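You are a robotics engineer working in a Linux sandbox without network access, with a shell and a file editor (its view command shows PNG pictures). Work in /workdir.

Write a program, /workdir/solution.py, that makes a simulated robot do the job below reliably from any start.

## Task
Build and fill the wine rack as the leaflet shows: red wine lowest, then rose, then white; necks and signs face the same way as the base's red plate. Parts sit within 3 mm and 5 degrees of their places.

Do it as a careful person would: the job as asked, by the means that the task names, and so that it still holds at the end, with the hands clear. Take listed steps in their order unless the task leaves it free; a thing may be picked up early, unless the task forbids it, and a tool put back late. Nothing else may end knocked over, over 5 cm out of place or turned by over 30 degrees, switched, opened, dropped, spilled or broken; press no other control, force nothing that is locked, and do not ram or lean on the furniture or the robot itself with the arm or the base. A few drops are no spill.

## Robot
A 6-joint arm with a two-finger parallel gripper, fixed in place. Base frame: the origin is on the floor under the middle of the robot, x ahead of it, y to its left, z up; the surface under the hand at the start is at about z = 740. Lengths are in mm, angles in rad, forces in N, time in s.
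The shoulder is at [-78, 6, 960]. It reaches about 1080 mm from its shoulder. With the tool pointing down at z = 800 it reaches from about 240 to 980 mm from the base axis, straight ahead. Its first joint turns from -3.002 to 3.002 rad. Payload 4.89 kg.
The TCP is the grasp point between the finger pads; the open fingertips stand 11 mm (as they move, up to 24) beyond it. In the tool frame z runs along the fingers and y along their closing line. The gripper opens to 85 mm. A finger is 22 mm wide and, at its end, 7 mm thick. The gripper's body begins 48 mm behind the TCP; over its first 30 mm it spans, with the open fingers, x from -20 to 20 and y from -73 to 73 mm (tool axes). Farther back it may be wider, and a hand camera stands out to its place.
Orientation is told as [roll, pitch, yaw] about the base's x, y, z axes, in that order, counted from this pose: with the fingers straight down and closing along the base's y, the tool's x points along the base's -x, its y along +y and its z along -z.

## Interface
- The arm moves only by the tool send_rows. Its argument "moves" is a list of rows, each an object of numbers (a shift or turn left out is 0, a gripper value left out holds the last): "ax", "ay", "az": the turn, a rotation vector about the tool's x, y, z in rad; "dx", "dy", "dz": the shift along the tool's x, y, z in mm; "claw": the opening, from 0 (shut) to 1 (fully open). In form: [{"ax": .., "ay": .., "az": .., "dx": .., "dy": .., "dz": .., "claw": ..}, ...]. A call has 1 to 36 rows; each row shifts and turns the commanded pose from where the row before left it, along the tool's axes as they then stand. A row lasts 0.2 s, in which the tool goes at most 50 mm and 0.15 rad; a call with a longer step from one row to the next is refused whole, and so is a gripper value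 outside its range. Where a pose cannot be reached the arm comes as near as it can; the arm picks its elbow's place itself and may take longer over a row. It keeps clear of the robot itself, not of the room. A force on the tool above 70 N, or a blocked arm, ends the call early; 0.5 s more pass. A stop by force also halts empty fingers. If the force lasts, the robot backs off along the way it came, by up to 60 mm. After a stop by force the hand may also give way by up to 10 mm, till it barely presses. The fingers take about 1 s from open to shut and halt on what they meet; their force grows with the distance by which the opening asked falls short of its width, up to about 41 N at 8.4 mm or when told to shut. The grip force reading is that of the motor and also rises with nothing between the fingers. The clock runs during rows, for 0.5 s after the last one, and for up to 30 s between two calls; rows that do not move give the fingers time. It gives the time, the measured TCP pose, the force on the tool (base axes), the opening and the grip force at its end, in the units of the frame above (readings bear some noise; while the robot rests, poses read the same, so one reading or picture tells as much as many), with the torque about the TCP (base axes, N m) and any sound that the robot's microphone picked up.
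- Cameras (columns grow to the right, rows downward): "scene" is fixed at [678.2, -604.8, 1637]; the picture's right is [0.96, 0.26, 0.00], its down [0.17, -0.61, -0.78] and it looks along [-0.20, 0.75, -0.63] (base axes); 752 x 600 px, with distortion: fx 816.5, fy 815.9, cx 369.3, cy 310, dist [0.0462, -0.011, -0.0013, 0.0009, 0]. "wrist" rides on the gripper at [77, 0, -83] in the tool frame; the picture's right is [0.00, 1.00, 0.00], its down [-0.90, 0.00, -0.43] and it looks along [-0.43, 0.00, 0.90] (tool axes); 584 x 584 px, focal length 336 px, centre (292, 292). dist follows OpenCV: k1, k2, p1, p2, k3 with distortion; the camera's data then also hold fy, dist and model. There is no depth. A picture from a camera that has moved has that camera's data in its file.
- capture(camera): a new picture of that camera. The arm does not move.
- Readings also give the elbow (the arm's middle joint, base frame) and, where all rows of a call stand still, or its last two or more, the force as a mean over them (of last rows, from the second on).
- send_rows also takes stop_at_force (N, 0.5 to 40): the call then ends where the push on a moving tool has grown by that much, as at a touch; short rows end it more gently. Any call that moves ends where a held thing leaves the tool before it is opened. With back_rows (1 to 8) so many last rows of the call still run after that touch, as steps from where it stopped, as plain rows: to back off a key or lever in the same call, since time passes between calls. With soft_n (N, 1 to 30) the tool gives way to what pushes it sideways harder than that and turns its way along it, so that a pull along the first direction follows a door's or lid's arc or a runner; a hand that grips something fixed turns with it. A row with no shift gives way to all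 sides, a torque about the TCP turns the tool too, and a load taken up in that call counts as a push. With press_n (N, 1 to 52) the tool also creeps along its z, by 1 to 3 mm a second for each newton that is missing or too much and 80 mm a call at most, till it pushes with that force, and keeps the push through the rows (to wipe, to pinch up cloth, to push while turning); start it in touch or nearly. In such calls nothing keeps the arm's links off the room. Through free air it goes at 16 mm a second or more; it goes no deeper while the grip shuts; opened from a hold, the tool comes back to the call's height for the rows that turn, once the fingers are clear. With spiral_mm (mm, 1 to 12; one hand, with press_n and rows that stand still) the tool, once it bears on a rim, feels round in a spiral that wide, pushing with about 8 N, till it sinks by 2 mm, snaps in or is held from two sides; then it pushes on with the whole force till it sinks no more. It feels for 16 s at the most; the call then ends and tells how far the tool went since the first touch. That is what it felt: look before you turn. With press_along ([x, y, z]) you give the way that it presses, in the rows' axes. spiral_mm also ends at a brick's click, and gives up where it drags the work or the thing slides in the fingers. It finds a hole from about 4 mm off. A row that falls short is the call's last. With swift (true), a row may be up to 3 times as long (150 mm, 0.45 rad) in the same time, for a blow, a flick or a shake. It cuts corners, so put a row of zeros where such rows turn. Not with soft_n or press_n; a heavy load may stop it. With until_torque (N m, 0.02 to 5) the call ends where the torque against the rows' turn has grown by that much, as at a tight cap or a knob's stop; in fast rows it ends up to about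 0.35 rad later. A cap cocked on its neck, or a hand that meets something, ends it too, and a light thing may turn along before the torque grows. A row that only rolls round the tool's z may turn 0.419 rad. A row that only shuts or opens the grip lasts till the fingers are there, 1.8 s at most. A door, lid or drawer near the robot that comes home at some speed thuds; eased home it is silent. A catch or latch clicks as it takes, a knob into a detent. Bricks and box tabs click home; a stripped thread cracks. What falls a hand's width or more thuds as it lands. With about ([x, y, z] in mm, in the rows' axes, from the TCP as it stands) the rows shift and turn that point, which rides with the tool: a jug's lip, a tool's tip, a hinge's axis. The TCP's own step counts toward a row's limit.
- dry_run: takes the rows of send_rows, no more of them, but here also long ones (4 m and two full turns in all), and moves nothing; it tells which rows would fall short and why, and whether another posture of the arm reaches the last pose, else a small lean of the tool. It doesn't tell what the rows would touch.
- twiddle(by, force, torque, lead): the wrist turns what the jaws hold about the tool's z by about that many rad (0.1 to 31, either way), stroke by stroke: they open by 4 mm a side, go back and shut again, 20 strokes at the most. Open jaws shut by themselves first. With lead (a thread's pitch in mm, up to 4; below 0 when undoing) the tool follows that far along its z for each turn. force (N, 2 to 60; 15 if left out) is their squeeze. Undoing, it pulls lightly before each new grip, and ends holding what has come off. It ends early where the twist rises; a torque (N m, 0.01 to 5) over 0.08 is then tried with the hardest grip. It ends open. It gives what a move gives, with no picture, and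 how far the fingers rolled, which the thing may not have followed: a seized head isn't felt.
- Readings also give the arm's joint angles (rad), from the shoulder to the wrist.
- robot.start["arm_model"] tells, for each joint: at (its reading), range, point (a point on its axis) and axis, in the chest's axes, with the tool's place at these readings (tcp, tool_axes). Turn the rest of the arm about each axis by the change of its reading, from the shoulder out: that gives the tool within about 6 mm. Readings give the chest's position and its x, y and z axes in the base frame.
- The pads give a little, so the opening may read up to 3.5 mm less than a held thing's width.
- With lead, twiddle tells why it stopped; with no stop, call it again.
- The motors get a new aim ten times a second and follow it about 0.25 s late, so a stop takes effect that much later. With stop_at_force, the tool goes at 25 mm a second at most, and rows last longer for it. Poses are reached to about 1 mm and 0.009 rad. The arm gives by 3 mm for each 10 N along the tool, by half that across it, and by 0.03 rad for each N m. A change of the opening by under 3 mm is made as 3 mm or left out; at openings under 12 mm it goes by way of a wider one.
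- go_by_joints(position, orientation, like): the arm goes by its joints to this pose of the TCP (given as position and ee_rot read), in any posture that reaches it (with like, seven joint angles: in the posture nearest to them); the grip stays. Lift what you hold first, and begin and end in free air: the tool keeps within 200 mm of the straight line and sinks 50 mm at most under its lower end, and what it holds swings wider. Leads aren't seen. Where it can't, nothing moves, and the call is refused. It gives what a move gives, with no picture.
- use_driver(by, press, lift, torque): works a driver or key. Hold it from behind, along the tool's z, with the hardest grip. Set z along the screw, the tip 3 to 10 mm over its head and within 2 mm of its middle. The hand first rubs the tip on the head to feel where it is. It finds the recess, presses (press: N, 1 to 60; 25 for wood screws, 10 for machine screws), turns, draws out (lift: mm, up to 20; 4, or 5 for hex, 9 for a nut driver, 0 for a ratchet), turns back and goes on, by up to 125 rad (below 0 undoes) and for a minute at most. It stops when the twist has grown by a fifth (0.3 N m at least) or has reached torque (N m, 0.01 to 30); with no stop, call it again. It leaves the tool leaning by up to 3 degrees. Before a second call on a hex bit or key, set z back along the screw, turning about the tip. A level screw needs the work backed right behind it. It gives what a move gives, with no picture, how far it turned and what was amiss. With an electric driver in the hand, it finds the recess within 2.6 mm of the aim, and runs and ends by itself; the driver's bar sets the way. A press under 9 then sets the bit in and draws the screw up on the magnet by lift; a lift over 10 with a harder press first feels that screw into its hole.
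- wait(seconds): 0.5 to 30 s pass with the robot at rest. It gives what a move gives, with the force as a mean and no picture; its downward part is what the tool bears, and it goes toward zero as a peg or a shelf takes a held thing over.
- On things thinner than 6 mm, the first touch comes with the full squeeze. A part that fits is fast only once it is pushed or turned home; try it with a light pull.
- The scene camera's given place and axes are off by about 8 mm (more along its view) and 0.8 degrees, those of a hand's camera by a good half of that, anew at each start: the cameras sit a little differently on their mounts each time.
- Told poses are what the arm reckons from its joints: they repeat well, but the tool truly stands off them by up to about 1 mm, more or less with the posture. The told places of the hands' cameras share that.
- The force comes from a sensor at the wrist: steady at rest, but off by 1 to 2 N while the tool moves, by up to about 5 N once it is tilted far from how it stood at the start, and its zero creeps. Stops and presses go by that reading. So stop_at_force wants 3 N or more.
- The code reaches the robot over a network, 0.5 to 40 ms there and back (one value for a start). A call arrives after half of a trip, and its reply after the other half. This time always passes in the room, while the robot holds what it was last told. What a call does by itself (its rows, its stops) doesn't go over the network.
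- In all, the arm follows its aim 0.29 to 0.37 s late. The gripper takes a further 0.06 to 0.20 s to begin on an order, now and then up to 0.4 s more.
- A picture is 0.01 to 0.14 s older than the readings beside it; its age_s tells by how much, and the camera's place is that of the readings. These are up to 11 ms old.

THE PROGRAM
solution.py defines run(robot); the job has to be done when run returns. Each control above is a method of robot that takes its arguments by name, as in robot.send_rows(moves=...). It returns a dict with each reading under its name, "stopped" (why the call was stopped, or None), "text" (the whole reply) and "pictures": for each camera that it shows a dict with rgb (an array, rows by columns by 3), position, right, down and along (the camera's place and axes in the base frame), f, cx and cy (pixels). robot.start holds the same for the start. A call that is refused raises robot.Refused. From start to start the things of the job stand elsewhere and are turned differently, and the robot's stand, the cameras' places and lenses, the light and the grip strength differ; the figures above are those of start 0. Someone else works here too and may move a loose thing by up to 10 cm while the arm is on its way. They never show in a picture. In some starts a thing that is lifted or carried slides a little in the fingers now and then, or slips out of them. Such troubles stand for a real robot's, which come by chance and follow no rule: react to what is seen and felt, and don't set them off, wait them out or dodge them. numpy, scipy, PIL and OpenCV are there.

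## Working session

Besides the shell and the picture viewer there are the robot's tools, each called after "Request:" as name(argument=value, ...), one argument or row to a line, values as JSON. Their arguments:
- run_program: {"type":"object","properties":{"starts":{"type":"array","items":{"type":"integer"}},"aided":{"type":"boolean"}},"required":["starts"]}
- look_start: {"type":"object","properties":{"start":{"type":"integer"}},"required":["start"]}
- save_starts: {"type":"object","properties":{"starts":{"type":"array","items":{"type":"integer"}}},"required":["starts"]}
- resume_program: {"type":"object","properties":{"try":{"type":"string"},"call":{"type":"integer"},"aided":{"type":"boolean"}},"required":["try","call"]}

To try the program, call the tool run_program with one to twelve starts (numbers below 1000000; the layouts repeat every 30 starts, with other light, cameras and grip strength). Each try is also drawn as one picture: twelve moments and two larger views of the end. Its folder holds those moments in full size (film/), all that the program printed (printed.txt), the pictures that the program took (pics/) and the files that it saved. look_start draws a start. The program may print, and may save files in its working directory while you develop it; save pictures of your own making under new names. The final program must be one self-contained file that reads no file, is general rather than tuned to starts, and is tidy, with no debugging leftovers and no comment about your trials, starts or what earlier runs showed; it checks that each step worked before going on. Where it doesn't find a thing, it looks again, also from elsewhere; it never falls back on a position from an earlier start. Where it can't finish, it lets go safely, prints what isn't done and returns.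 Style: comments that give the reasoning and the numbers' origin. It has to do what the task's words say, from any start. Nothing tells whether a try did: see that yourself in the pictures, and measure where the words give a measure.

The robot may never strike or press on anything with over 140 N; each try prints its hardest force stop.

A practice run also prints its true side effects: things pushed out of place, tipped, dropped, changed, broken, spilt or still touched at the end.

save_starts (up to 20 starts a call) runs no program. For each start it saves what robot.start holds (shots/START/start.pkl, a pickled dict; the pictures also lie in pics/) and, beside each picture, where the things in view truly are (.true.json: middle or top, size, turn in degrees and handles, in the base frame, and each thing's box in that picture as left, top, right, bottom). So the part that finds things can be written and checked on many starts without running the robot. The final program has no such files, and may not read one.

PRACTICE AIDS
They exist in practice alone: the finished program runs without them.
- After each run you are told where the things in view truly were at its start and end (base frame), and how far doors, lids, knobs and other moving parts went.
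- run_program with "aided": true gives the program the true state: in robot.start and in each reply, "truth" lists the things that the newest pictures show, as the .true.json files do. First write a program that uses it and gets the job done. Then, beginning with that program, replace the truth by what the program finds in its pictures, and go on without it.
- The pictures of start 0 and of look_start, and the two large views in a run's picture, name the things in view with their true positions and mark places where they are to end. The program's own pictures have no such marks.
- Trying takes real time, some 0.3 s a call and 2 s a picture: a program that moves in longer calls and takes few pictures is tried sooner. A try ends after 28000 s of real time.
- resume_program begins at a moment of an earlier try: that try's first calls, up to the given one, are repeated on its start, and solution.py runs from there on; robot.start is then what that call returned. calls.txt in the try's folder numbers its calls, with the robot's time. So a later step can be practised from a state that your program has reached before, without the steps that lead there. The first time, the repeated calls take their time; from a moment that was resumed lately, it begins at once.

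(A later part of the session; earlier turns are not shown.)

Request:
run_program(
  starts=[270,271,272,273,274,275,276,277,278,279,280,281],
)

```text
start 270: the program ran to its end; ended at 1113 s after 517 calls; force stops 0; side effects: none; picture: runs/029_start270/film.png
truly, at the start (base frame, mm): rack base middle [352.0, 521.0, 758.0], turned -131.0 degrees; dark neck rail middle [119.0, 625.0, 762.0], turned -42.0 degrees; oak bottle rail middle [44.0, 493.0, 758.0], turned -53.0 degrees; red wine quarter bottle middle [205.0, 374.0, 834.0], turned -144.0 degrees; red wine quarter bottle middle [497.0, 431.0, 834.0], turned -12.0 degrees; pale side board middle [432.0, 268.0, 773.0], turned 41.0 degrees; pale side board middle [432.0, 211.0, 773.0], turned 45.0 degrees; dark neck rail middle [136.0, 665.0, 762.0], turned -43.0 degrees; oak bottle rail middle [45.0, 561.0, 758.0], turned -45.0 degrees; rose wine quarter bottle middle [416.0, 357.0, 834.0], turned 137.0 degrees; rose wine quarter bottle middle [540.0, 347.0, 834.0], turned 150.0 degrees; pale side board middle [486.0, 208.0, 773.0], turned 42.0 degrees; pale side board middle [518.0, 180.0, 773.0], turned 40.0 degrees; dark neck rail middle [161.0, 712.0, 762.0], turned -46.0 degrees; oak bottle rail middle [27.0, 654.0, 758.0], turned 137.0 degrees; white wine quarter bottle middle [735.0, 211.0, 834.0], turned 29.0 degrees
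truly, at the end (base frame, mm): rack base middle [352.0, 521.0, 758.0], turned -131.0 degrees; dark neck rail middle [310.0, 558.0, 942.0], turned -131.0 degrees; oak bottle rail middle [394.0, 485.0, 782.0], turned -131.0 degrees; red wine quarter bottle middle [384.0, 547.0, 812.0], turned -131.0 degrees; red wine quarter bottle middle [332.0, 486.0, 812.0], turned -131.0 degrees; pale side board middle [291.0, 453.0, 977.0], turned 139.0 degrees; pale side board middle [412.0, 592.0, 977.0], turned 139.0 degrees; dark neck rail middle [310.0, 558.0, 864.0], turned -131.0 degrees; oak bottle rail middle [394.0, 486.0, 860.0], turned -131.0 degrees; rose wine quarter bottle middle [332.0, 486.0, 890.0], turned 49.0 degrees; rose wine quarter bottle middle [385.0, 546.0, 890.0], turned 49.0 degrees; pale side board middle [292.0, 452.0, 899.0], turned 139.0 degrees; pale side board middle [412.0, 591.0, 899.0], turned -41.0 degrees; dark neck rail middle [310.0, 557.0, 786.0], turned -131.0 degrees; oak bottle rail middle [393.0, 486.0, 938.0], turned 49.0 degrees; white wine quarter bottle middle [332.0, 487.0, 968.0], turned 49.0 degrees
Setback: the rose wine has slid too far in the fingers.
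Setback: there is no room to set the rose wine down.
Setback: the arm was stopped: stopped in row 6: the held thing left the tool; the commanded pose is now the measured one.
The oak rail has slipped out.
Setback: the arm was stopped: stopped in row 7: the held thing left the tool; the commanded pose is now the measured one.
The black sign has slipped out.
The rack is built and filled.
real s 990 cpu 105

start 271: the program ran to its end; ended at 922 s after 431 calls; force stops 0; side effects: none; picture: runs/029_start271/film.png
truly, at the start (base frame, mm): rack base middle [312.0, 459.0, 758.0], turned -146.0 degrees; dark neck rail middle [151.0, 532.0, 762.0], turned 44.0 degrees; oak bottle rail middle [-56.0, 577.0, 758.0], turned -42.0 degrees; red wine quarter bottle middle [476.0, 566.0, 834.0], turned -130.0 degrees; red wine quarter bottle middle [699.0, 273.0, 834.0], turned -53.0 degrees; pale side board middle [363.0, 287.0, 773.0], turned 50.0 degrees; pale side board middle [401.0, 249.0, 773.0], turned 52.0 degrees; dark neck rail middle [107.0, 694.0, 762.0], turned -45.0 degrees; oak bottle rail middle [15.0, 649.0, 758.0], turned -76.0 degrees; rose wine quarter bottle middle [600.0, 564.0, 834.0], turned -145.0 degrees; rose wine quarter bottle middle [467.0, 379.0, 834.0], turned 40.0 degrees; pale side board middle [429.0, 214.0, 773.0], turned 45.0 degrees; pale side board middle [465.0, 188.0, 773.0], turned 52.0 degrees; dark neck rail middle [135.0, 738.0, 762.0], turned -43.0 degrees; oak bottle rail middle [195.0, 532.0, 758.0], turned 45.0 degrees; white wine quarter bottle middle [544.0, 50.0, 834.0], turned 79.0 degrees
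truly, at the end (base frame, mm): rack base middle [312.0, 459.0, 758.0], turned -145.0 degrees; dark neck rail middle [282.0, 505.0, 942.0], turned 35.0 degrees; oak bottle rail middle [344.0, 414.0, 860.0], turned -146.0 degrees; red wine quarter bottle middle [350.0, 475.0, 812.0], turned -145.0 degrees; red wine quarter bottle middle [284.0, 430.0, 812.0], turned -146.0 degrees; pale side board middle [388.0, 511.0, 821.0], turned -56.0 degrees; pale side board middle [237.0, 407.0, 821.0], turned -56.0 degrees; dark neck rail middle [281.0, 505.0, 786.0], turned -145.0 degrees; oak bottle rail middle [343.0, 414.0, 782.0], turned -145.0 degrees; rose wine quarter bottle middle [285.0, 429.0, 890.0], turned -146.0 degrees; rose wine quarter bottle middle [351.0, 474.0, 890.0], turned 34.0 degrees; pale side board middle [389.0, 511.0, 899.0], turned -55.0 degrees; pale side board middle [237.0, 407.0, 899.0], turned -56.0 degrees; dark neck rail middle [282.0, 505.0, 864.0], turned -145.0 degrees; oak bottle rail middle [344.0, 414.0, 938.0], turned -146.0 degrees; white wine quarter bottle middle [285.0, 430.0, 968.0], turned -147.0 degrees
SHORT [0.91 0.36 1.97 2.32 1.57 0.31] [] [6.27 0.  ]
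Setback: there is no way to the white wine.
The rack is built and filled.
real s 884 cpu 88

start 272: the program ran to its end; ended at 909 s after 417 calls; force stops 0; side effects: none; picture: runs/029_start272/film.png
truly, at the start (base frame, mm): rack base middle [467.0, 451.0, 758.0], turned -39.0 degrees; dark neck rail middle [213.0, 606.0, 762.0], turned -46.0 degrees; oak bottle rail middle [148.0, 449.0, 758.0], turned -50.0 degrees; red wine quarter bottle middle [373.0, 226.0, 834.0], turned -133.0 degrees; red wine quarter bottle middle [650.0, 523.0, 834.0], turned 62.0 degrees; pale side board middle [512.0, 212.0, 773.0], turned 42.0 degrees; pale side board middle [560.0, 180.0, 773.0], turned 47.0 degrees; dark neck rail middle [248.0, 627.0, 762.0], turned -43.0 degrees; oak bottle rail middle [138.0, 550.0, 758.0], turned -43.0 degrees; rose wine quarter bottle middle [837.0, 61.0, 834.0], turned -78.0 degrees; rose wine quarter bottle middle [716.0, 452.0, 834.0], turned -127.0 degrees; pale side board middle [564.0, 117.0, 773.0], turned 45.0 degrees; pale side board middle [613.0, 103.0, 773.0], turned 44.0 degrees; dark neck rail middle [267.0, 674.0, 762.0], turned -50.0 degrees; oak bottle rail middle [197.0, 574.0, 758.0], turned -46.0 degrees; white wine quarter bottle middle [686.0, 285.0, 834.0], turned 6.0 degrees
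truly, at the end (base frame, mm): rack base middle [467.0, 451.0, 758.0], turned -39.0 degrees; dark neck rail middle [432.0, 408.0, 942.0], turned -39.0 degrees; oak bottle rail middle [502.0, 494.0, 860.0], turned 141.0 degrees; red wine quarter bottle middle [503.0, 433.0, 812.0], turned -39.0 degrees; red wine quarter bottle middle [440.0, 482.0, 812.0], turned -39.0 degrees; pale side board middle [539.0, 393.0, 821.0], turned 51.0 degrees; pale side board middle [396.0, 509.0, 821.0], turned 51.0 degrees; dark neck rail middle [433.0, 408.0, 864.0], turned 141.0 degrees; oak bottle rail middle [501.0, 494.0, 782.0], turned 141.0 degrees; rose wine quarter bottle middle [441.0, 482.0, 890.0], turned 141.0 degrees; rose wine quarter bottle middle [503.0, 432.0, 890.0], turned -39.0 degrees; pale side board middle [396.0, 509.0, 899.0], turned 51.0 degrees; pale side board middle [539.0, 393.0, 977.0], turned 51.0 degrees; dark neck rail middle [432.0, 409.0, 786.0], turned -39.0 degrees; oak bottle rail middle [502.0, 494.0, 938.0], turned -39.0 degrees; white wine quarter bottle middle [503.0, 432.0, 968.0], turned 141.0 degrees
The rack is built and filled.
real s 842 cpu 79

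start 273: the program ran to its end; ended at 892 s after 401 calls; force stops 0; side effects: none; picture: runs/029_start273/film.png
truly, at the start (base frame, mm): rack base middle [536.0, 536.0, 758.0], turned 50.0 degrees; dark neck rail middle [248.0, 691.0, 762.0], turned -48.0 degrees; oak bottle rail middle [170.0, 579.0, 758.0], turned -42.0 degrees; red wine quarter bottle middle [430.0, 303.0, 834.0], turned -126.0 degrees; red wine quarter bottle middle [813.0, 282.0, 834.0], turned -34.0 degrees; pale side board middle [625.0, 388.0, 773.0], turned 58.0 degrees; pale side board middle [644.0, 275.0, 773.0], turned 39.0 degrees; dark neck rail middle [300.0, 713.0, 762.0], turned -45.0 degrees; oak bottle rail middle [244.0, 577.0, 758.0], turned -41.0 degrees; rose wine quarter bottle middle [924.0, 465.0, 834.0], turned -117.0 degrees; rose wine quarter bottle middle [725.0, 652.0, 834.0], turned 133.0 degrees; pale side board middle [674.0, 240.0, 773.0], turned 42.0 degrees; pale side board middle [669.0, 165.0, 773.0], turned 48.0 degrees; dark neck rail middle [362.0, 717.0, 762.0], turned -43.0 degrees; oak bottle rail middle [254.0, 629.0, 758.0], turned -45.0 degrees; white wine quarter bottle middle [816.0, 10.0, 834.0], turned 108.0 degrees
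truly, at the end (base frame, mm): rack base middle [536.0, 536.0, 758.0], turned 50.0 degrees; dark neck rail middle [578.0, 501.0, 942.0], turned -130.0 degrees; oak bottle rail middle [495.0, 571.0, 782.0], turned -130.0 degrees; red wine quarter bottle middle [557.0, 571.0, 812.0], turned 50.0 degrees; red wine quarter bottle middle [505.0, 511.0, 812.0], turned -130.0 degrees; pale side board middle [477.0, 465.0, 821.0], turned -40.0 degrees; pale side board middle [596.0, 606.0, 821.0], turned -40.0 degrees; dark neck rail middle [578.0, 500.0, 864.0], turned -130.0 degrees; oak bottle rail middle [494.0, 571.0, 860.0], turned -130.0 degrees; rose wine quarter bottle middle [556.0, 572.0, 890.0], turned -130.0 degrees; rose wine quarter bottle middle [503.0, 511.0, 890.0], turned 50.0 degrees; pale side board middle [596.0, 606.0, 899.0], turned -40.0 degrees; pale side board middle [595.0, 606.0, 977.0], turned 140.0 degrees; dark neck rail middle [579.0, 500.0, 786.0], turned -130.0 degrees; oak bottle rail middle [494.0, 571.0, 938.0], turned -130.0 degrees; white wine quarter bottle middle [555.0, 572.0, 968.0], turned 50.0 degrees
The rack is built and filled.
real s 832 cpu 77

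start 274: the program ran to its end; ended at 804 s after 430 calls; force stops 0; side effects: rack red0 on the floor; rack red1 broken; picture: runs/029_start274/film.png
truly, at the start (base frame, mm): rack base middle [415.0, 598.0, 758.0], turned -37.0 degrees; dark neck rail middle [159.0, 859.0, 762.0], turned -46.0 degrees; oak bottle rail middle [100.0, 728.0, 758.0], turned -44.0 degrees; red wine quarter bottle middle [739.0, 434.0, 834.0], turned -69.0 degrees; red wine quarter bottle middle [842.0, 301.0, 834.0], turned -61.0 degrees; pale side board middle [490.0, 421.0, 773.0], turned 55.0 degrees; pale side board middle [544.0, 394.0, 773.0], turned 50.0 degrees; dark neck rail middle [255.0, 834.0, 762.0], turned -49.0 degrees; oak bottle rail middle [145.0, 740.0, 758.0], turned -49.0 degrees; rose wine quarter bottle middle [388.0, 414.0, 834.0], turned -46.0 degrees; rose wine quarter bottle middle [644.0, 558.0, 834.0], turned -169.0 degrees; pale side board middle [572.0, 354.0, 773.0], turned 50.0 degrees; pale side board middle [605.0, 327.0, 773.0], turned 42.0 degrees; dark neck rail middle [416.0, 890.0, 762.0], turned -41.0 degrees; oak bottle rail middle [176.0, 785.0, 758.0], turned -44.0 degrees; white wine quarter bottle middle [743.0, 635.0, 834.0], turned 119.0 degrees
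truly, at the end (base frame, mm): rack base middle [415.0, 598.0, 758.0], turned -37.0 degrees; dark neck rail middle [159.0, 859.0, 762.0], turned -46.0 degrees; oak bottle rail middle [448.0, 642.0, 782.0], turned -37.0 degrees; red wine quarter bottle middle [333.0, 482.0, 26.0], turned 72.0 degrees; red wine quarter bottle middle [-9706.0, -10819.0, -60078.0], turned 100.0 degrees; pale side board middle [490.0, 421.0, 773.0], turned 55.0 degrees; pale side board middle [544.0, 394.0, 773.0], turned 50.0 degrees; dark neck rail middle [382.0, 554.0, 786.0], turned -37.0 degrees; oak bottle rail middle [145.0, 740.0, 758.0], turned -49.0 degrees; rose wine quarter bottle middle [388.0, 414.0, 834.0], turned -46.0 degrees; rose wine quarter bottle middle [644.0, 558.0, 834.0], turned -169.0 degrees; pale side board middle [572.0, 354.0, 773.0], turned 50.0 degrees; pale side board middle [605.0, 327.0, 773.0], turned 42.0 degrees; dark neck rail middle [416.0, 890.0, 762.0], turned -41.0 degrees; oak bottle rail middle [176.0, 785.0, 758.0], turned -44.0 degrees; white wine quarter bottle middle [743.0, 635.0, 834.0], turned 119.0 degrees
Setback: the red wine is not where it was.
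Setback: the red wine is not where it was.
Stopped, as no red wine can be brought to its place. Not done: red wine, red wine, side board, side board, oak rail, dark rail, rose wine, rose wine, side board, side board, oak rail, dark rail, white wine, white wine, side board, side board, black sign, red sign.
real s 849 cpu 190

start 275: the program ran to its end; ended at 944 s after 426 calls; force stops 0; side effects: none; picture: runs/029_start275/film.png
truly, at the start (base frame, mm): rack base middle [374.0, 399.0, 758.0], turned -126.0 degrees; dark neck rail middle [133.0, 648.0, 762.0], turned -34.0 degrees; oak bottle rail middle [90.0, 483.0, 758.0], turned -46.0 degrees; red wine quarter bottle middle [788.0, 106.0, 834.0], turned 165.0 degrees; red wine quarter bottle middle [651.0, 0.0, 834.0], turned 78.0 degrees; pale side board middle [483.0, 312.0, 773.0], turned 45.0 degrees; pale side board middle [506.0, 223.0, 773.0], turned 37.0 degrees; dark neck rail middle [230.0, 642.0, 762.0], turned -48.0 degrees; oak bottle rail middle [143.0, 555.0, 758.0], turned -47.0 degrees; rose wine quarter bottle middle [703.0, 506.0, 834.0], turned 171.0 degrees; rose wine quarter bottle middle [535.0, 561.0, 834.0], turned 97.0 degrees; pale side board middle [525.0, 156.0, 773.0], turned 42.0 degrees; pale side board middle [580.0, 142.0, 773.0], turned 46.0 degrees; dark neck rail middle [243.0, 700.0, 762.0], turned -47.0 degrees; oak bottle rail middle [123.0, 521.0, 758.0], turned -46.0 degrees; white wine quarter bottle middle [607.0, 323.0, 834.0], turned -61.0 degrees
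truly, at the end (base frame, mm): rack base middle [374.0, 399.0, 758.0], turned -126.0 degrees; dark neck rail middle [330.0, 432.0, 864.0], turned -126.0 degrees; oak bottle rail middle [419.0, 366.0, 782.0], turned 54.0 degrees; red wine quarter bottle middle [356.0, 363.0, 812.0], turned -126.0 degrees; red wine quarter bottle middle [405.0, 426.0, 812.0], turned -126.0 degrees; pale side board middle [320.0, 325.0, 977.0], turned -36.0 degrees; pale side board middle [320.0, 325.0, 821.0], turned 144.0 degrees; dark neck rail middle [329.0, 431.0, 786.0], turned -126.0 degrees; oak bottle rail middle [418.0, 367.0, 860.0], turned 54.0 degrees; rose wine quarter bottle middle [405.0, 426.0, 890.0], turned -126.0 degrees; rose wine quarter bottle middle [357.0, 362.0, 890.0], turned -126.0 degrees; pale side board middle [428.0, 473.0, 821.0], turned 144.0 degrees; pale side board middle [320.0, 325.0, 899.0], turned -36.0 degrees; dark neck rail middle [330.0, 431.0, 942.0], turned -126.0 degrees; oak bottle rail middle [419.0, 366.0, 938.0], turned -126.0 degrees; white wine quarter bottle middle [357.0, 362.0, 968.0], turned -126.0 degrees
The white wine does not sit well.
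The rack is built and filled.
real s 880 cpu 92

start 276: the program ran to its end; ended at 949 s after 437 calls; force stops 0; side effects: none; picture: runs/029_start276/film.png
truly, at the start (base frame, mm): rack base middle [598.0, 474.0, 758.0], turned 72.0 degrees; dark neck rail middle [347.0, 654.0, 762.0], turned -45.0 degrees; oak bottle rail middle [229.0, 574.0, 758.0], turned -45.0 degrees; red wine quarter bottle middle [840.0, 392.0, 834.0], turned 132.0 degrees; red wine quarter bottle middle [782.0, 592.0, 834.0], turned 85.0 degrees; pale side board middle [640.0, 282.0, 773.0], turned 47.0 degrees; pale side board middle [691.0, 267.0, 773.0], turned 46.0 degrees; dark neck rail middle [363.0, 704.0, 762.0], turned -38.0 degrees; oak bottle rail middle [282.0, 619.0, 758.0], turned -46.0 degrees; rose wine quarter bottle middle [851.0, 23.0, 834.0], turned 116.0 degrees; rose wine quarter bottle middle [1028.0, 495.0, 834.0], turned -152.0 degrees; pale side board middle [742.0, 251.0, 773.0], turned 46.0 degrees; pale side board middle [770.0, 213.0, 773.0], turned 36.0 degrees; dark neck rail middle [425.0, 723.0, 762.0], turned -50.0 degrees; oak bottle rail middle [325.0, 629.0, 758.0], turned -45.0 degrees; white wine quarter bottle middle [902.0, 212.0, 834.0], turned -8.0 degrees
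truly, at the end (base frame, mm): rack base middle [598.0, 474.0, 758.0], turned 72.0 degrees; oak bottle rail middle [546.0, 491.0, 782.0], turned -108.0 degrees; red wine quarter bottle middle [602.0, 515.0, 812.0], turned 72.0 degrees; red wine quarter bottle middle [578.0, 438.0, 812.0], turned 72.0 degrees; pale side board middle [570.0, 386.0, 977.0], turned 162.0 degrees; pale side board middle [571.0, 386.0, 899.0], turned 163.0 degrees; oak bottle rail middle [546.0, 490.0, 860.0], turned -108.0 degrees; rose wine quarter bottle middle [603.0, 514.0, 890.0], turned 72.0 degrees; rose wine quarter bottle middle [578.0, 438.0, 890.0], turned -119.0 degrees; pale side board middle [626.0, 561.0, 821.0], turned -18.0 degrees; pale side board middle [626.0, 561.0, 977.0], turned 162.0 degrees; oak bottle rail middle [546.0, 490.0, 938.0], turned -108.0 degrees; white wine quarter bottle middle [602.0, 514.0, 968.0], turned -108.0 degrees; white wine quarter bottle middle [579.0, 438.0, 968.0], turned 72.0 degrees; pale side board middle [570.0, 386.0, 821.0], turned 162.0 degrees; pale side board middle [626.0, 561.0, 899.0], turned 162.0 degrees
Setback: the black sign is not where it was.
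The rack is built and filled.
real s 860 cpu 81

start 277: the program ran to its end; ended at 1170 s after 513 calls; force stops 0; side effects: none; picture: runs/029_start277/film.png
truly, at the start (base frame, mm): rack base middle [412.0, 558.0, 758.0], turned -46.0 degrees; dark neck rail middle [217.0, 734.0, 762.0], turned -45.0 degrees; oak bottle rail middle [115.0, 627.0, 758.0], turned -37.0 degrees; red wine quarter bottle middle [354.0, 405.0, 834.0], turned 0.0 degrees; red wine quarter bottle middle [645.0, 148.0, 834.0], turned -54.0 degrees; pale side board middle [474.0, 389.0, 773.0], turned 37.0 degrees; pale side board middle [521.0, 363.0, 773.0], turned 40.0 degrees; dark neck rail middle [213.0, 800.0, 762.0], turned -45.0 degrees; oak bottle rail middle [97.0, 731.0, 758.0], turned -45.0 degrees; rose wine quarter bottle middle [738.0, 636.0, 834.0], turned 96.0 degrees; rose wine quarter bottle middle [487.0, 696.0, 834.0], turned -144.0 degrees; pale side board middle [563.0, 335.0, 773.0], turned 42.0 degrees; pale side board middle [578.0, 293.0, 773.0], turned 45.0 degrees; dark neck rail middle [271.0, 816.0, 762.0], turned -43.0 degrees; oak bottle rail middle [135.0, 754.0, 758.0], turned 136.0 degrees; white wine quarter bottle middle [782.0, 316.0, 834.0], turned -28.0 degrees
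truly, at the end (base frame, mm): rack base middle [412.0, 558.0, 758.0], turned -46.0 degrees; dark neck rail middle [373.0, 520.0, 942.0], turned 134.0 degrees; oak bottle rail middle [451.0, 596.0, 782.0], turned 134.0 degrees; red wine quarter bottle middle [389.0, 592.0, 812.0], turned 134.0 degrees; red wine quarter bottle middle [445.0, 534.0, 812.0], turned 134.0 degrees; pale side board middle [476.0, 492.0, 821.0], turned 45.0 degrees; pale side board middle [347.0, 624.0, 899.0], turned 44.0 degrees; dark neck rail middle [373.0, 520.0, 864.0], turned 134.0 degrees; oak bottle rail middle [451.0, 597.0, 860.0], turned 134.0 degrees; rose wine quarter bottle middle [390.0, 592.0, 890.0], turned -47.0 degrees; rose wine quarter bottle middle [445.0, 535.0, 890.0], turned 134.0 degrees; pale side board middle [476.0, 492.0, 977.0], turned 45.0 degrees; pale side board middle [347.0, 624.0, 977.0], turned 45.0 degrees; dark neck rail middle [372.0, 519.0, 786.0], turned -46.0 degrees; oak bottle rail middle [451.0, 597.0, 938.0], turned -46.0 degrees; white wine quarter bottle middle [445.0, 535.0, 968.0], turned 134.0 degrees
The rack is built and filled.
real s 1058 cpu 137

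start 278: the program ran to its end; ended at 900 s after 421 calls; force stops 0; side effects: none; picture: runs/029_start278/film.png
truly, at the start (base frame, mm): rack base middle [345.0, 371.0, 758.0], turned 38.0 degrees; dark neck rail middle [74.0, 660.0, 762.0], turned -42.0 degrees; red wine quarter bottle middle [571.0, 476.0, 834.0], turned 171.0 degrees; red wine quarter bottle middle [639.0, -13.0, 834.0], turned -152.0 degrees; pale side board middle [458.0, 286.0, 773.0], turned 43.0 degrees; pale side board middle [432.0, 211.0, 773.0], turned 45.0 degrees; dark neck rail middle [142.0, 658.0, 762.0], turned -45.0 degrees; oak bottle rail middle [28.0, 564.0, 758.0], turned -45.0 degrees; rose wine quarter bottle middle [772.0, 482.0, 834.0], turned 82.0 degrees; rose wine quarter bottle middle [412.0, 583.0, 834.0], turned -101.0 degrees; pale side board middle [444.0, 164.0, 773.0], turned 39.0 degrees; pale side board middle [521.0, 165.0, 773.0], turned 42.0 degrees; dark neck rail middle [168.0, 700.0, 762.0], turned 137.0 degrees; oak bottle rail middle [127.0, 535.0, 758.0], turned 138.0 degrees; white wine quarter bottle middle [717.0, 165.0, 834.0], turned 118.0 degrees; white wine quarter bottle middle [643.0, 319.0, 834.0], turned -4.0 degrees
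truly, at the end (base frame, mm): rack base middle [345.0, 371.0, 758.0], turned 38.0 degrees; dark neck rail middle [380.0, 328.0, 864.0], turned -142.0 degrees; oak bottle rail middle [312.0, 414.0, 860.0], turned -142.0 degrees; red wine quarter bottle middle [309.0, 352.0, 812.0], turned 39.0 degrees; red wine quarter bottle middle [372.0, 402.0, 812.0], turned 38.0 degrees; pale side board middle [272.0, 314.0, 977.0], turned -52.0 degrees; pale side board middle [418.0, 428.0, 899.0], turned -52.0 degrees; dark neck rail middle [379.0, 328.0, 942.0], turned -142.0 degrees; oak bottle rail middle [311.0, 415.0, 938.0], turned -142.0 degrees; rose wine quarter bottle middle [309.0, 353.0, 890.0], turned -141.0 degrees; rose wine quarter bottle middle [372.0, 402.0, 890.0], turned 38.0 degrees; pale side board middle [273.0, 314.0, 821.0], turned -52.0 degrees; pale side board middle [273.0, 314.0, 899.0], turned -52.0 degrees; dark neck rail middle [379.0, 327.0, 786.0], turned 38.0 degrees; oak bottle rail middle [311.0, 414.0, 782.0], turned 38.0 degrees; white wine quarter bottle middle [372.0, 402.0, 968.0], turned 38.0 degrees
The red wine does not sit well.
The rack is built and filled.
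real s 833 cpu 83

start 279: the program ran to its end; ended at 1726 s after 795 calls; force stops 0; side effects: none; picture: runs/029_start279/film.png
truly, at the start (base frame, mm): rack base middle [406.0, 373.0, 758.0], turned -57.0 degrees; dark neck rail middle [198.0, 612.0, 762.0], turned -50.0 degrees; oak bottle rail middle [103.0, 500.0, 758.0], turned 127.0 degrees; red wine quarter bottle middle [486.0, 521.0, 834.0], turned -153.0 degrees; red wine quarter bottle middle [708.0, 395.0, 834.0], turned 162.0 degrees; pale side board middle [517.0, 212.0, 773.0], turned 48.0 degrees; pale side board middle [559.0, 195.0, 773.0], turned 45.0 degrees; dark neck rail middle [248.0, 623.0, 762.0], turned -45.0 degrees; oak bottle rail middle [129.0, 543.0, 758.0], turned -45.0 degrees; rose wine quarter bottle middle [640.0, 312.0, 834.0], turned 59.0 degrees; rose wine quarter bottle middle [660.0, 493.0, 834.0], turned 153.0 degrees; pale side board middle [598.0, 172.0, 773.0], turned 52.0 degrees; pale side board middle [603.0, 111.0, 773.0], turned 45.0 degrees; dark neck rail middle [263.0, 668.0, 762.0], turned -47.0 degrees; oak bottle rail middle [161.0, 585.0, 758.0], turned -44.0 degrees; white wine quarter bottle middle [772.0, 322.0, 834.0], turned 5.0 degrees
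truly, at the end (base frame, mm): rack base middle [406.0, 373.0, 758.0], turned -57.0 degrees; dark neck rail middle [360.0, 343.0, 786.0], turned 123.0 degrees; oak bottle rail middle [451.0, 403.0, 782.0], turned -57.0 degrees; red wine quarter bottle middle [391.0, 411.0, 812.0], turned 123.0 degrees; red wine quarter bottle middle [434.0, 344.0, 812.0], turned 125.0 degrees; pale side board middle [355.0, 450.0, 899.0], turned 33.0 degrees; pale side board middle [456.0, 296.0, 899.0], turned 33.0 degrees; dark neck rail middle [360.0, 343.0, 864.0], turned 123.0 degrees; oak bottle rail middle [452.0, 403.0, 860.0], turned 123.0 degrees; rose wine quarter bottle middle [391.0, 411.0, 890.0], turned 123.0 degrees; rose wine quarter bottle middle [436.0, 345.0, 890.0], turned 124.0 degrees; pale side board middle [355.0, 450.0, 821.0], turned 33.0 degrees; pale side board middle [456.0, 296.0, 821.0], turned 33.0 degrees; dark neck rail middle [360.0, 342.0, 942.0], turned -57.0 degrees; oak bottle rail middle [452.0, 403.0, 938.0], turned 123.0 degrees; white wine quarter bottle middle [435.0, 344.0, 968.0], turned 125.0 degrees
Setback: the arm was stopped: stopped in row 7: the held thing left the tool; the commanded pose is now the measured one.
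The side board has slipped out.
Setback: the arm was stopped: stopped in row 7: the held thing left the tool; the commanded pose is now the measured one.
The dark rail has slipped out.
Setback: the arm was stopped: stopped in row 7: the held thing left the tool; the commanded pose is now the measured one.
The side board has slipped out.
Setback: the arm was stopped: stopped in row 7: the held thing left the tool; the commanded pose is now the measured one.
The dark rail has slipped out.
The rack is built and filled.
real s 1416 cpu 209

start 280: the program ran to its end; ended at 947 s after 430 calls; force stops 0; side effects: none; picture: runs/029_start280/film.png
truly, at the start (base frame, mm): rack base middle [527.0, 564.0, 758.0], turned -156.0 degrees; dark neck rail middle [199.0, 752.0, 762.0], turned 134.0 degrees; oak bottle rail middle [283.0, 479.0, 758.0], turned 138.0 degrees; red wine quarter bottle middle [450.0, 333.0, 834.0], turned 116.0 degrees; red wine quarter bottle middle [819.0, 480.0, 834.0], turned -14.0 degrees; pale side board middle [561.0, 324.0, 773.0], turned 40.0 degrees; pale side board middle [565.0, 259.0, 773.0], turned 48.0 degrees; dark neck rail middle [266.0, 772.0, 762.0], turned -47.0 degrees; oak bottle rail middle [195.0, 632.0, 758.0], turned -41.0 degrees; rose wine quarter bottle middle [745.0, 336.0, 834.0], turned -128.0 degrees; rose wine quarter bottle middle [844.0, 206.0, 834.0], turned -68.0 degrees; pale side board middle [622.0, 261.0, 773.0], turned 43.0 degrees; pale side board middle [668.0, 231.0, 773.0], turned 45.0 degrees; dark neck rail middle [303.0, 809.0, 762.0], turned 137.0 degrees; oak bottle rail middle [216.0, 674.0, 758.0], turned -44.0 degrees; white wine quarter bottle middle [907.0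, 361.0, 834.0], turned 116.0 degrees
truly, at the end (base frame, mm): rack base middle [527.0, 564.0, 758.0], turned -156.0 degrees; dark neck rail middle [505.0, 615.0, 864.0], turned -156.0 degrees; oak bottle rail middle [550.0, 514.0, 782.0], turned 24.0 degrees; red wine quarter bottle middle [567.0, 573.0, 812.0], turned -156.0 degrees; red wine quarter bottle middle [494.0, 540.0, 812.0], turned 24.0 degrees; pale side board middle [612.0, 602.0, 821.0], turned -66.0 degrees; pale side board middle [444.0, 526.0, 899.0], turned -66.0 degrees; dark neck rail middle [505.0, 614.0, 786.0], turned 24.0 degrees; oak bottle rail middle [550.0, 515.0, 860.0], turned -156.0 degrees; rose wine quarter bottle middle [495.0, 540.0, 890.0], turned -156.0 degrees; rose wine quarter bottle middle [568.0, 572.0, 890.0], turned 24.0 degrees; pale side board middle [611.0, 602.0, 899.0], turned -66.0 degrees; pale side board middle [612.0, 602.0, 977.0], turned -66.0 degrees; dark neck rail middle [505.0, 615.0, 942.0], turned -156.0 degrees; oak bottle rail middle [551.0, 514.0, 938.0], turned -156.0 degrees; white wine quarter bottle middle [495.0, 541.0, 968.0], turned -156.0 degrees
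The red wine does not sit well.
The rack is built and filled.
real s 837 cpu 83

start 281: the program ran to its end; ended at 965 s after 456 calls; force stops 0; side effects: none; picture: runs/029_start281/film.png
truly, at the start (base frame, mm): rack base middle [426.0, 478.0, 758.0], turned -39.0 degrees; dark neck rail middle [158.0, 662.0, 762.0], turned -44.0 degrees; oak bottle rail middle [78.0, 524.0, 758.0], turned -46.0 degrees; red wine quarter bottle middle [753.0, 352.0, 834.0], turned -127.0 degrees; red wine quarter bottle middle [730.0, 207.0, 834.0], turned -95.0 degrees; pale side board middle [500.0, 293.0, 773.0], turned 38.0 degrees; pale side board middle [505.0, 216.0, 773.0], turned 49.0 degrees; dark neck rail middle [213.0, 658.0, 762.0], turned -45.0 degrees; oak bottle rail middle [69.0, 588.0, 758.0], turned 137.0 degrees; rose wine quarter bottle middle [651.0, 305.0, 834.0], turned -51.0 degrees; rose wine quarter bottle middle [619.0, 404.0, 834.0], turned -179.0 degrees; pale side board middle [516.0, 166.0, 773.0], turned 45.0 degrees; pale side board middle [566.0, 151.0, 773.0], turned 49.0 degrees; dark neck rail middle [205.0, 722.0, 762.0], turned -44.0 degrees; oak bottle rail middle [134.0, 585.0, 758.0], turned -45.0 degrees; white wine quarter bottle middle [692.0, 481.0, 834.0], turned -39.0 degrees
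truly, at the end (base frame, mm): rack base middle [426.0, 478.0, 758.0], turned -39.0 degrees; dark neck rail middle [392.0, 435.0, 864.0], turned -39.0 degrees; oak bottle rail middle [461.0, 520.0, 860.0], turned -39.0 degrees; red wine quarter bottle middle [463.0, 458.0, 812.0], turned -39.0 degrees; red wine quarter bottle middle [401.0, 509.0, 812.0], turned 141.0 degrees; pale side board middle [355.0, 535.0, 821.0], turned 51.0 degrees; pale side board middle [355.0, 535.0, 977.0], turned -129.0 degrees; dark neck rail middle [392.0, 435.0, 942.0], turned -39.0 degrees; oak bottle rail middle [461.0, 520.0, 938.0], turned 141.0 degrees; rose wine quarter bottle middle [400.0, 508.0, 890.0], turned 141.0 degrees; rose wine quarter bottle middle [463.0, 459.0, 890.0], turned -39.0 degrees; pale side board middle [498.0, 420.0, 977.0], turned 51.0 degrees; pale side board middle [355.0, 535.0, 899.0], turned 51.0 degrees; dark neck rail middle [392.0, 435.0, 786.0], turned 141.0 degrees; oak bottle rail middle [461.0, 520.0, 782.0], turned 141.0 degrees; white wine quarter bottle middle [400.0, 509.0, 968.0], turned 141.0 degrees
The red wine does not sit well.
The red wine does not sit well.
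The rack is built and filled.
real s 896 cpu 87
```

```bash
cd /workdir; head -90 runs/029_start274/log.txt | cut -c1-170; cat q.py
```

```text
  # 2
  # 4
  # 6
  # 8
  # 10
  # 12
  # 14
  # 16
  # 18
  # 20
  # 22
  # 24
  # 26
  # 28
  # 30
  # 32
  # 34
  # 36
   marks red sign None 3.25701904296875
   marks base None None
   marks black sign None 4.308951377868652
  # 38
   locate base 1 [  0.77 444.  ] [0.307 0.   ]
   marks base None 3.2620458602905273
 == 0 oak rail True t 79 cost 3.31 0.0 [-0.  0.  1.]
  # 40
   locate oak rail 1 [  0.88 152.  ] [0.477 0.001]
  # 42
   locate oak rail 1 [  0.77 430.  ] [0.594 0.   ]
   gripped None 16.0 23.8 [ 0.5 -0.9  0.6] [1.483 0.008]
  # 48
   in hand [0.95] 0.95 [ 0.04 -0.12 -1.08] [-0.001 -0.004 -0.002]
   locate base 1 [  0.93 291.  ] [0.277 0.001]
  # 50
   in hand [0.83] 0.83 [0.02 0.18 0.05] [-0.    -0.008 -0.001]
   locate base 1 [  0.77 298.  ] [0.658 0.   ]
   off [-0.06  0.28 -0.03] 0.0077
  # 52 stopped: stopped in row 16: the force on the tool changed by as much as was asked; the commanded pose now lies on the row's line, as far along as the tool got
   down [-0.14 -0.28  0.63] [0.5 0.6 1.1]
  # 56
   locate base 1 [  0.88 460.  ] [0.312 0.001]
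   anchor [0. 0. 0.] 460
   locate oak rail 1 [  0.87 189.  ] [0.804 0.005]
   seat 1.1
   locate oak rail 1 [  0.85 183.  ] [0.455 0.002]
   sits oak rail True [0.07 0.45 0.  ] 0.002
 == 1 dark rail True t 118 cost 2.0 0.0 [-0.  0.  1.]
  # 58
   locate dark rail 1 [  0.9 186. ] [0.672 0.001]
  # 60
   locate dark rail 1 [  0.82 462.  ] [0.452 0.002]
   gripped None 16.0 23.7 [0.3 0.4 0.2] [0.585 0.006]
  # 66
   in hand [0.98] 0.98 [ 0.22  0.   -1.05] [ 0.002 -0.003 -0.   ]
   locate base 2 [  0.84 455.  ] [0.501 0.001]
  # 68
   in hand [0.98] 0.98 [0.03 0.   0.05] [ 0.    -0.005 -0.   ]
   locate base 2 [  0.72 504.  ] [0.551 0.001]
   off [ 0.27 -0.43  0.  ] 0.0093
  # 70 stopped: stopped in row 16: the force on the tool changed by as much as was asked; the commanded pose now lies on the row's line, as far along as the tool got
   down [0.43 0.13 0.9 ] [0.3 0.4 0.4]
  # 74
   locate base 2 [  0.88 627.  ] [0.342 0.001]
   anchor [-0.26 -0.03  0.  ] 405
   locate dark rail 1 [  0.97 204.  ] [0.566 0.008]
   seat 1.0
   locate dark rail 1 [  0.96 201.  ] [0.138 0.   ]
   sits dark rail True [-0.13 -0.05  0.  ] 0.0
   locate oak rail 1 [  0.88 222.  ] [0.133 0.001]
   sits oak rail True [-0.05  0.39  0.  ] 0.001
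 == 2 red wine False t 155 cost 12.49 0.4 [-1.  0.  0.]
  # 76
   locate red wine 1 [ 0.85 85.  ] [0.626 0.019]
  # 78
   locate red wine 1 [  0.8 285. ] [0.189 0.008]
   gripped None 51.6 23.4 [-1.8 -0.9  0.3] [0.613 0.004]
  # 84
   in hand [134.9, 126.26, 68.88, 77.71, 72.68, 73.91, 127.21] 0.97 [-0.41 -0.03 -1.39] [ 0.    -0.006 -0.001]
  # 86
   in hand [118.6, 111.72, 115.81, 78.66, 59.66, 82.46, 108.21] 0.89 [-0.67  0.1  -0.17] [ 0.     0.013 -0.   ]
   off [-0.62 -1.2  -0.42] 0.0164
  # 88 stopped: stopped in row 15: the force on the tool changed by as much as was asked; the commanded pose now lies on the row's line, as far along as the tool got
   down [ 0.12 -0.6  -0.38] [-0.5 -0.4 -2.3]
  # 92
   locate red wine 1 [  0.15 112.  ] [11.913  0.005]
Setback: the red wine is not where it was.
   at 2 [ 139.  510. 1017.] 63.6
  # 94
  # 96
  # 98
from dev import *
d=sys.argv[1]; R=records(d)
for n in range(int(sys.argv[2]),int(sys.argv[3])+1):
    r=R[n]
    if r['name']=='capture': print(n,'capture'); continue
    rd=r['reading']; mv=r['args'].get('moves',[])
    tot=np.sum([[m.get(k,0) for k in ('dx','dy','dz','ax','ay','az')] for m in mv],0) if mv else None
    print(n,r['name'],len(mv),tot,{k:v for k,v in r['args'].items() if k!='moves'},mv[0].get('claw') if mv else '',np.round(rd['position'],1),np.round(rd['ee_rot'],3),np.round(rd['contact_force'],1),round(rd['gripper_width'],1),rd['stopped'],np.round(np.delete(rd['joint angles'],2),2))
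    if len(sys.argv)>4: print(rd['text'])
```

View /workdir/runs/029_start274/film.png

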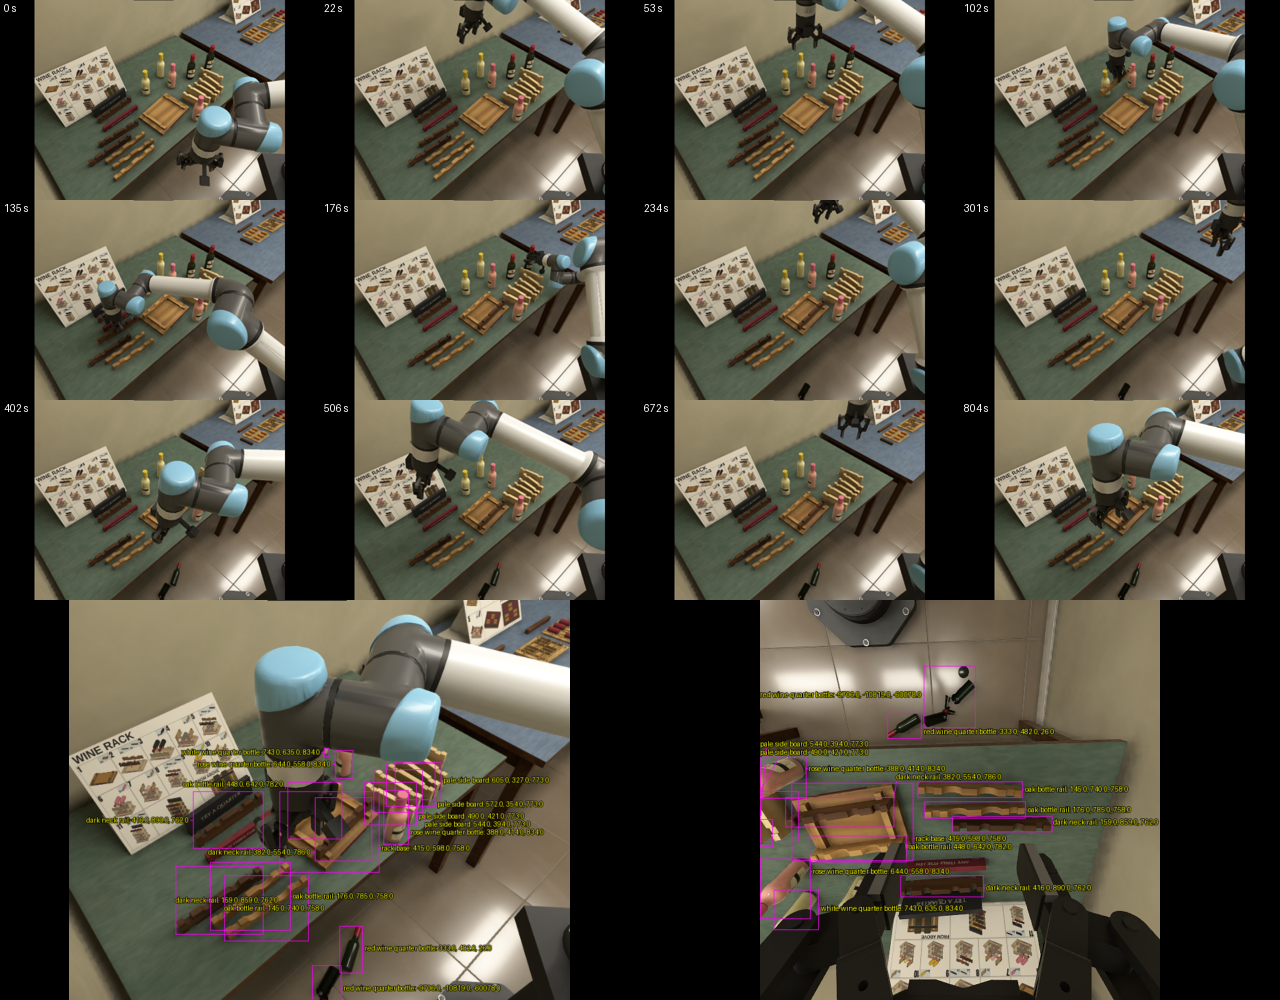

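```bash
cd /workdir && python q.py runs/029_start274 83 92 | cut -c1-260; sed -n 20,60p dev.py; grep -n "class Table" -A95 src/50_find.py; grep -n " == " runs/029_start274/log.txt
```

```text
83 send_rows 35 [395.313 101.25  -14.608   0.319   0.701   2.052] {} None [108.2 616.5 997.7] [ 0.     0.485 -1.045] [-0.5  0.5 -4.4] 51.6 None [1.12 0.18 1.91 2.38 1.17 2.22]
84 capture
85 send_rows 12 [-92.584   1.909 173.328  -0.001   0.013   0.003] {} None [109.3 620.5 801.7] [ 0.     0.501 -1.046] [-1.1  0.7 -3.9] 51.6 None [1.11 0.55 2.07 2.91 1.16 2.22]
86 capture
87 send_rows 4 [-4.648 -1.142  7.059 -0.001 -0.016  0.002] {} None [108.9 618.9 792.6] [ 0.004  0.487 -1.053] [-1.2  0.7 -3.9] 51.6 None [1.12 0.56 2.07 2.92 1.18 2.23]
88 send_rows 15 [-13.291  -0.053  26.139   0.006  -0.002  -0.004] {'stop_at_force': 8.0} None [108.8 618.7 766.9] [ 0.     0.494 -1.044] [-0.5 -0.4 -2.3] 51.2 stopped in row 15: the force on the tool changed by as much as was asked; the commanded pose now lies
89 send_rows 2 [0. 0. 0. 0. 0. 0.] {} 0.7411764705882353 [108.4 618.7 766.7] [-0.004  0.485 -1.045] [-2.8 -1.  -1.5] 64.0 None [1.12 0.62 2.07 2.97 1.17 2.22]
90 send_rows 7 [  0.   0. -45.   0.   0.   0.] {} None [119.2 600.6 806.6] [-0.004  0.485 -1.045] [-1.3  0.9 -0.8] 63.6 None [1.08 0.5  2.11 2.88 1.16 2.18]
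91 send_rows 13 [  17.267  -27.718 -224.423   -0.108   -0.157   -0.043] {} None [ 139.   509.7 1017.4] [ 0.124  0.327 -1.005] [-0.7 -0.2 -0.3] 63.6 None [ 1.04 -0.08  2.08  2.27  1.34  2.1 ]
92 capture
def grid(ims,n,name='v/a.png'):
    ims=ims+[ims[0]*0]*(-len(ims)%n)
    cv2.imwrite(name,np.vstack([np.hstack(ims[i:i+n]) for i in range(0,len(ims),n)]))
def records(d):
    f=open(d+'/rec.pkl','rb'); out={}
    while True:
        try: r=pickle.load(f)
        except EOFError: return out
        out[r['n']]=r
def restore(r):
    """things, load thing, view for a capture record"""
    st=r['state']; lens=Lens(); lens.offset,lens.doubt=st['lens']
    p=dict(r['picture']); p['rgb']=cv2.imdecode(p['rgb'],1); v=View(p,r['opening'],lens)
    things=[Thing(k,P) for k,P,b,f in st['things']]
    held=st['load'] and Thing(st['load'][0],v.tool@st['load'][1])
    return things,held,v
def show(d,ns,n=3,scale=1,**k):
    R=records(d); ims=[]
    for i in ns:
        things,held,v=restore(R[i]); im=draw(v,things+([held] if held else []),scale,**k); cv2.putText(im,str(i),(5,25),0,.8,(255,255,255),2); ims.append(im)
    grid(ims,n)
def survey_of(d,first=True):
    """views of the first survey, table"""
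    R=records(d); caps=[n for n in R if R[n]['name']=='capture']; lens=Lens(); vs=[]
    for n in caps:
        if R[n]['state']['things']: st=R[n]['state']; break
        p=dict(R[n]['picture']); p['rgb']=cv2.imdecode(p['rgb'],1); vs.append(View(p,R[n]['opening'],lens))
    lens.offset,lens.doubt=st['lens']; T=Table(740.,np.array([300.,300.]))
    for v in vs: v.mask_hand(); T.learn(v)
    return T,vs,[Thing(k,P) for k,P,b,f in st['things']]
34:class Table:
35-    """The table top, as far as it has been seen: height, tone and outline."""
36-
37-    def __init__(self, z, point):
38-        self.z, self.tone, self.samples = z, None, []
39-        self.leeway = 0.0  # how far the hand may go beyond the fence
40-        self.outline(point[:2] + np.eye(3, 2))
41-
42-    def learn(self, view):
43-        """A warm or cool cast leaves the sum of the two colour ratios alone, about 0.3 for the green top.
44-
45-        Wood and walls have a like sum, but are redder by 0.2 or more.
46-        """
47-        tones = cv2.blur(raw_tones(view), (5, 5))
48-        green = wide_patches(view, (tones[..., :2].sum(2) > 0.18) & (tones[..., 0] > -0.15) & (tones[..., 2] > 3.7))
49-        if green.any():
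50-            usual = np.percentile(tones[green, 0], 80) if self.tone is None else self.tone[0]
51-            green = wide_patches(view, green & (tones[..., 0] > usual - 0.1))
52-        green = green[::6, ::6]
53-        if not green.any():
54-            return
55-        self.samples.append(tones[::6, ::6][green])
56-        self.tone = np.median(np.vstack(self.samples), 0)
57-        points = view.on_plane(np.argwhere(green)[:, ::-1] * 6, self.z)[:, :2]
58-        points = points[norm(points - view.eye[:2]) < 900]  # farther rays graze too flatly
59-        self.outline(np.vstack([points, self.hull]))
60-
61-    def outline(self, points):
62-        """Sets the outline, and a fence of half-planes round it and the robot's place: walls may stand beyond."""
63-        self.hull = cv2.convexHull(points.astype(np.float32))[:, 0]
64-        angles = np.linspace(0, 2 * np.pi, 12, endpoint=False)
65-        ring = HUB[:2] + 480 * np.c_[np.cos(angles), np.sin(angles)]
66-        corners = cv2.approxPolyDP(cv2.convexHull(np.vstack([ring, self.hull]).astype(np.float32)), 8, True)[:, 0]
67-        inward = unit(np.roll(corners, -1, 0) - corners)[:, ::-1] * [-1, 1]
68-        inward *= np.sign(np.sum(inward * (HUB[:2] - corners), 1))[:, None]
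69-        self.fence = inward, np.sum(inward * corners, 1)
70-
71-    def inside(self, point):
72-        """How far a point lies within the outline."""
73-        return cv2.pointPolygonTest(self.hull, (float(point[0]), float(point[1])), True)
74-
75-    def likeness(self, view, kind):
76-        """For each pixel, from 0 to 1, how well it matches a kind's tone (or the table's)."""
77-        raw = raw_tones(view)
78-        tones = raw - self.tone.astype(np.float32)
79-        grain = 1.2 * np.exp(-raw[..., 2])
80-        if kind == "table":  # shadows and the glow of wood nearby change its tone a little
81-            off = np.minimum(tones[..., 0], 0) ** 2 + 0.3 * (np.maximum(tones[..., 0], 0) ** 2 + tones[..., 1] ** 2)
82-            return np.exp(-0.5 * off / (0.035 + grain) ** 2) * (tones[..., 2] > -1.3) * (tones[..., 2] < 0.6)
83-        wanted = np.array([TONES[k] for k in (WINES if kind == "cap" else [kind])], np.float32)
84-        match = np.max([np.exp(-0.5 * np.sum(((tones - tone) / spread) ** 2, -1)) for tone, spread in wanted], 0)
85-        match = np.minimum(1.6 * match, 1)
86-        if kind == "leaflet":  # its drawings count as paper
87-            match = cv2.morphologyEx(match, cv2.MORPH_CLOSE, np.ones((21, 21)))
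88-        return match
89-
90-
91-class Plan:
92-    """A grid over a part of the table, on which the views are laid over each other."""
93-
94-    def __init__(self, table, views, low, high, cell=2.0):
95-        self.table, self.views, self.low, self.cell = table, views, np.asarray(low), cell
96-        self.places = np.dstack(np.meshgrid(np.arange(low[0], high[0], cell), np.arange(low[1], high[1], cell)))
97-        self.bare = [table.likeness(v, "table") * v.free for v in views]
98-
99-    def layer(self, kind, height):
100-        """Where a level face of this kind's tone may lie at this height, from 0 to 1.
101-
102-        Only a face at that very height shows in the same cell from every side;
103-        and nothing is in a cell through which some view sees the table.
104-        """
105-        total, count, bare = np.zeros((3,) + self.places.shape[:2], np.float32)
106-        points = np.dstack([self.places, np.full(self.places.shape[:2], self.table.z + height)])
107-        for view, table in zip(self.views, self.bare):
108-            pixels = view.pixels(points)
109-            steep = ((view.eye[2] - points[..., 2]) / norm(view.eye - points)) ** 6  # least is hidden from above
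110-            weight = view.sample(view.free, pixels) * steep
111-            total += weight * view.sample(self.table.likeness(view, kind), pixels)
112-            count += weight
113-            bare = np.maximum(bare, view.sample(table, pixels))
114-        return total / (count + 1e-3) * (1 - 0.7 * bare)
115-
116-    def spots(self, layer, inner, outer, yaws, apart):
117-        """Places (score, x, y, yaw) where the layer is high at `inner` and low at `outer`.
118-
119-        The probes come in groups, one for each side of the shape; each side must show.
120-        """
121-        pad = int(np.abs(outer).max() * 1.5 / self.cell) + 2
122-        padded, width = np.pad(layer, pad).ravel(), layer.shape[1] + 2 * pad
123-        centres = np.argwhere(cv2.blur(layer, (3, 3)) > 0.2)
124-        index = (centres + pad) @ [width, 1]
125-        best, best_yaw = np.zeros((2, len(centres)))
126-        for yaw in yaws:
127-            cells = np.round(np.array([inner, outer]) @ turn(EZ * yaw)[:2, :2].T / self.cell).astype(int)
128-            high, low = [[sum(padded[index + step] for step in side) / len(side) for side in ring]
129-                         for ring in cells @ [1, width]]
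25: == 0 oak rail True t 79 cost 3.31 0.0 [-0.  0.  1.]
47: == 1 dark rail True t 118 cost 2.0 0.0 [-0.  0.  1.]
71: == 2 red wine False t 155 cost 12.49 0.4 [-1.  0.  0.]
196: == 2 red wine False t 332 cost 13.42 2 [-1.  0.  0.]
```

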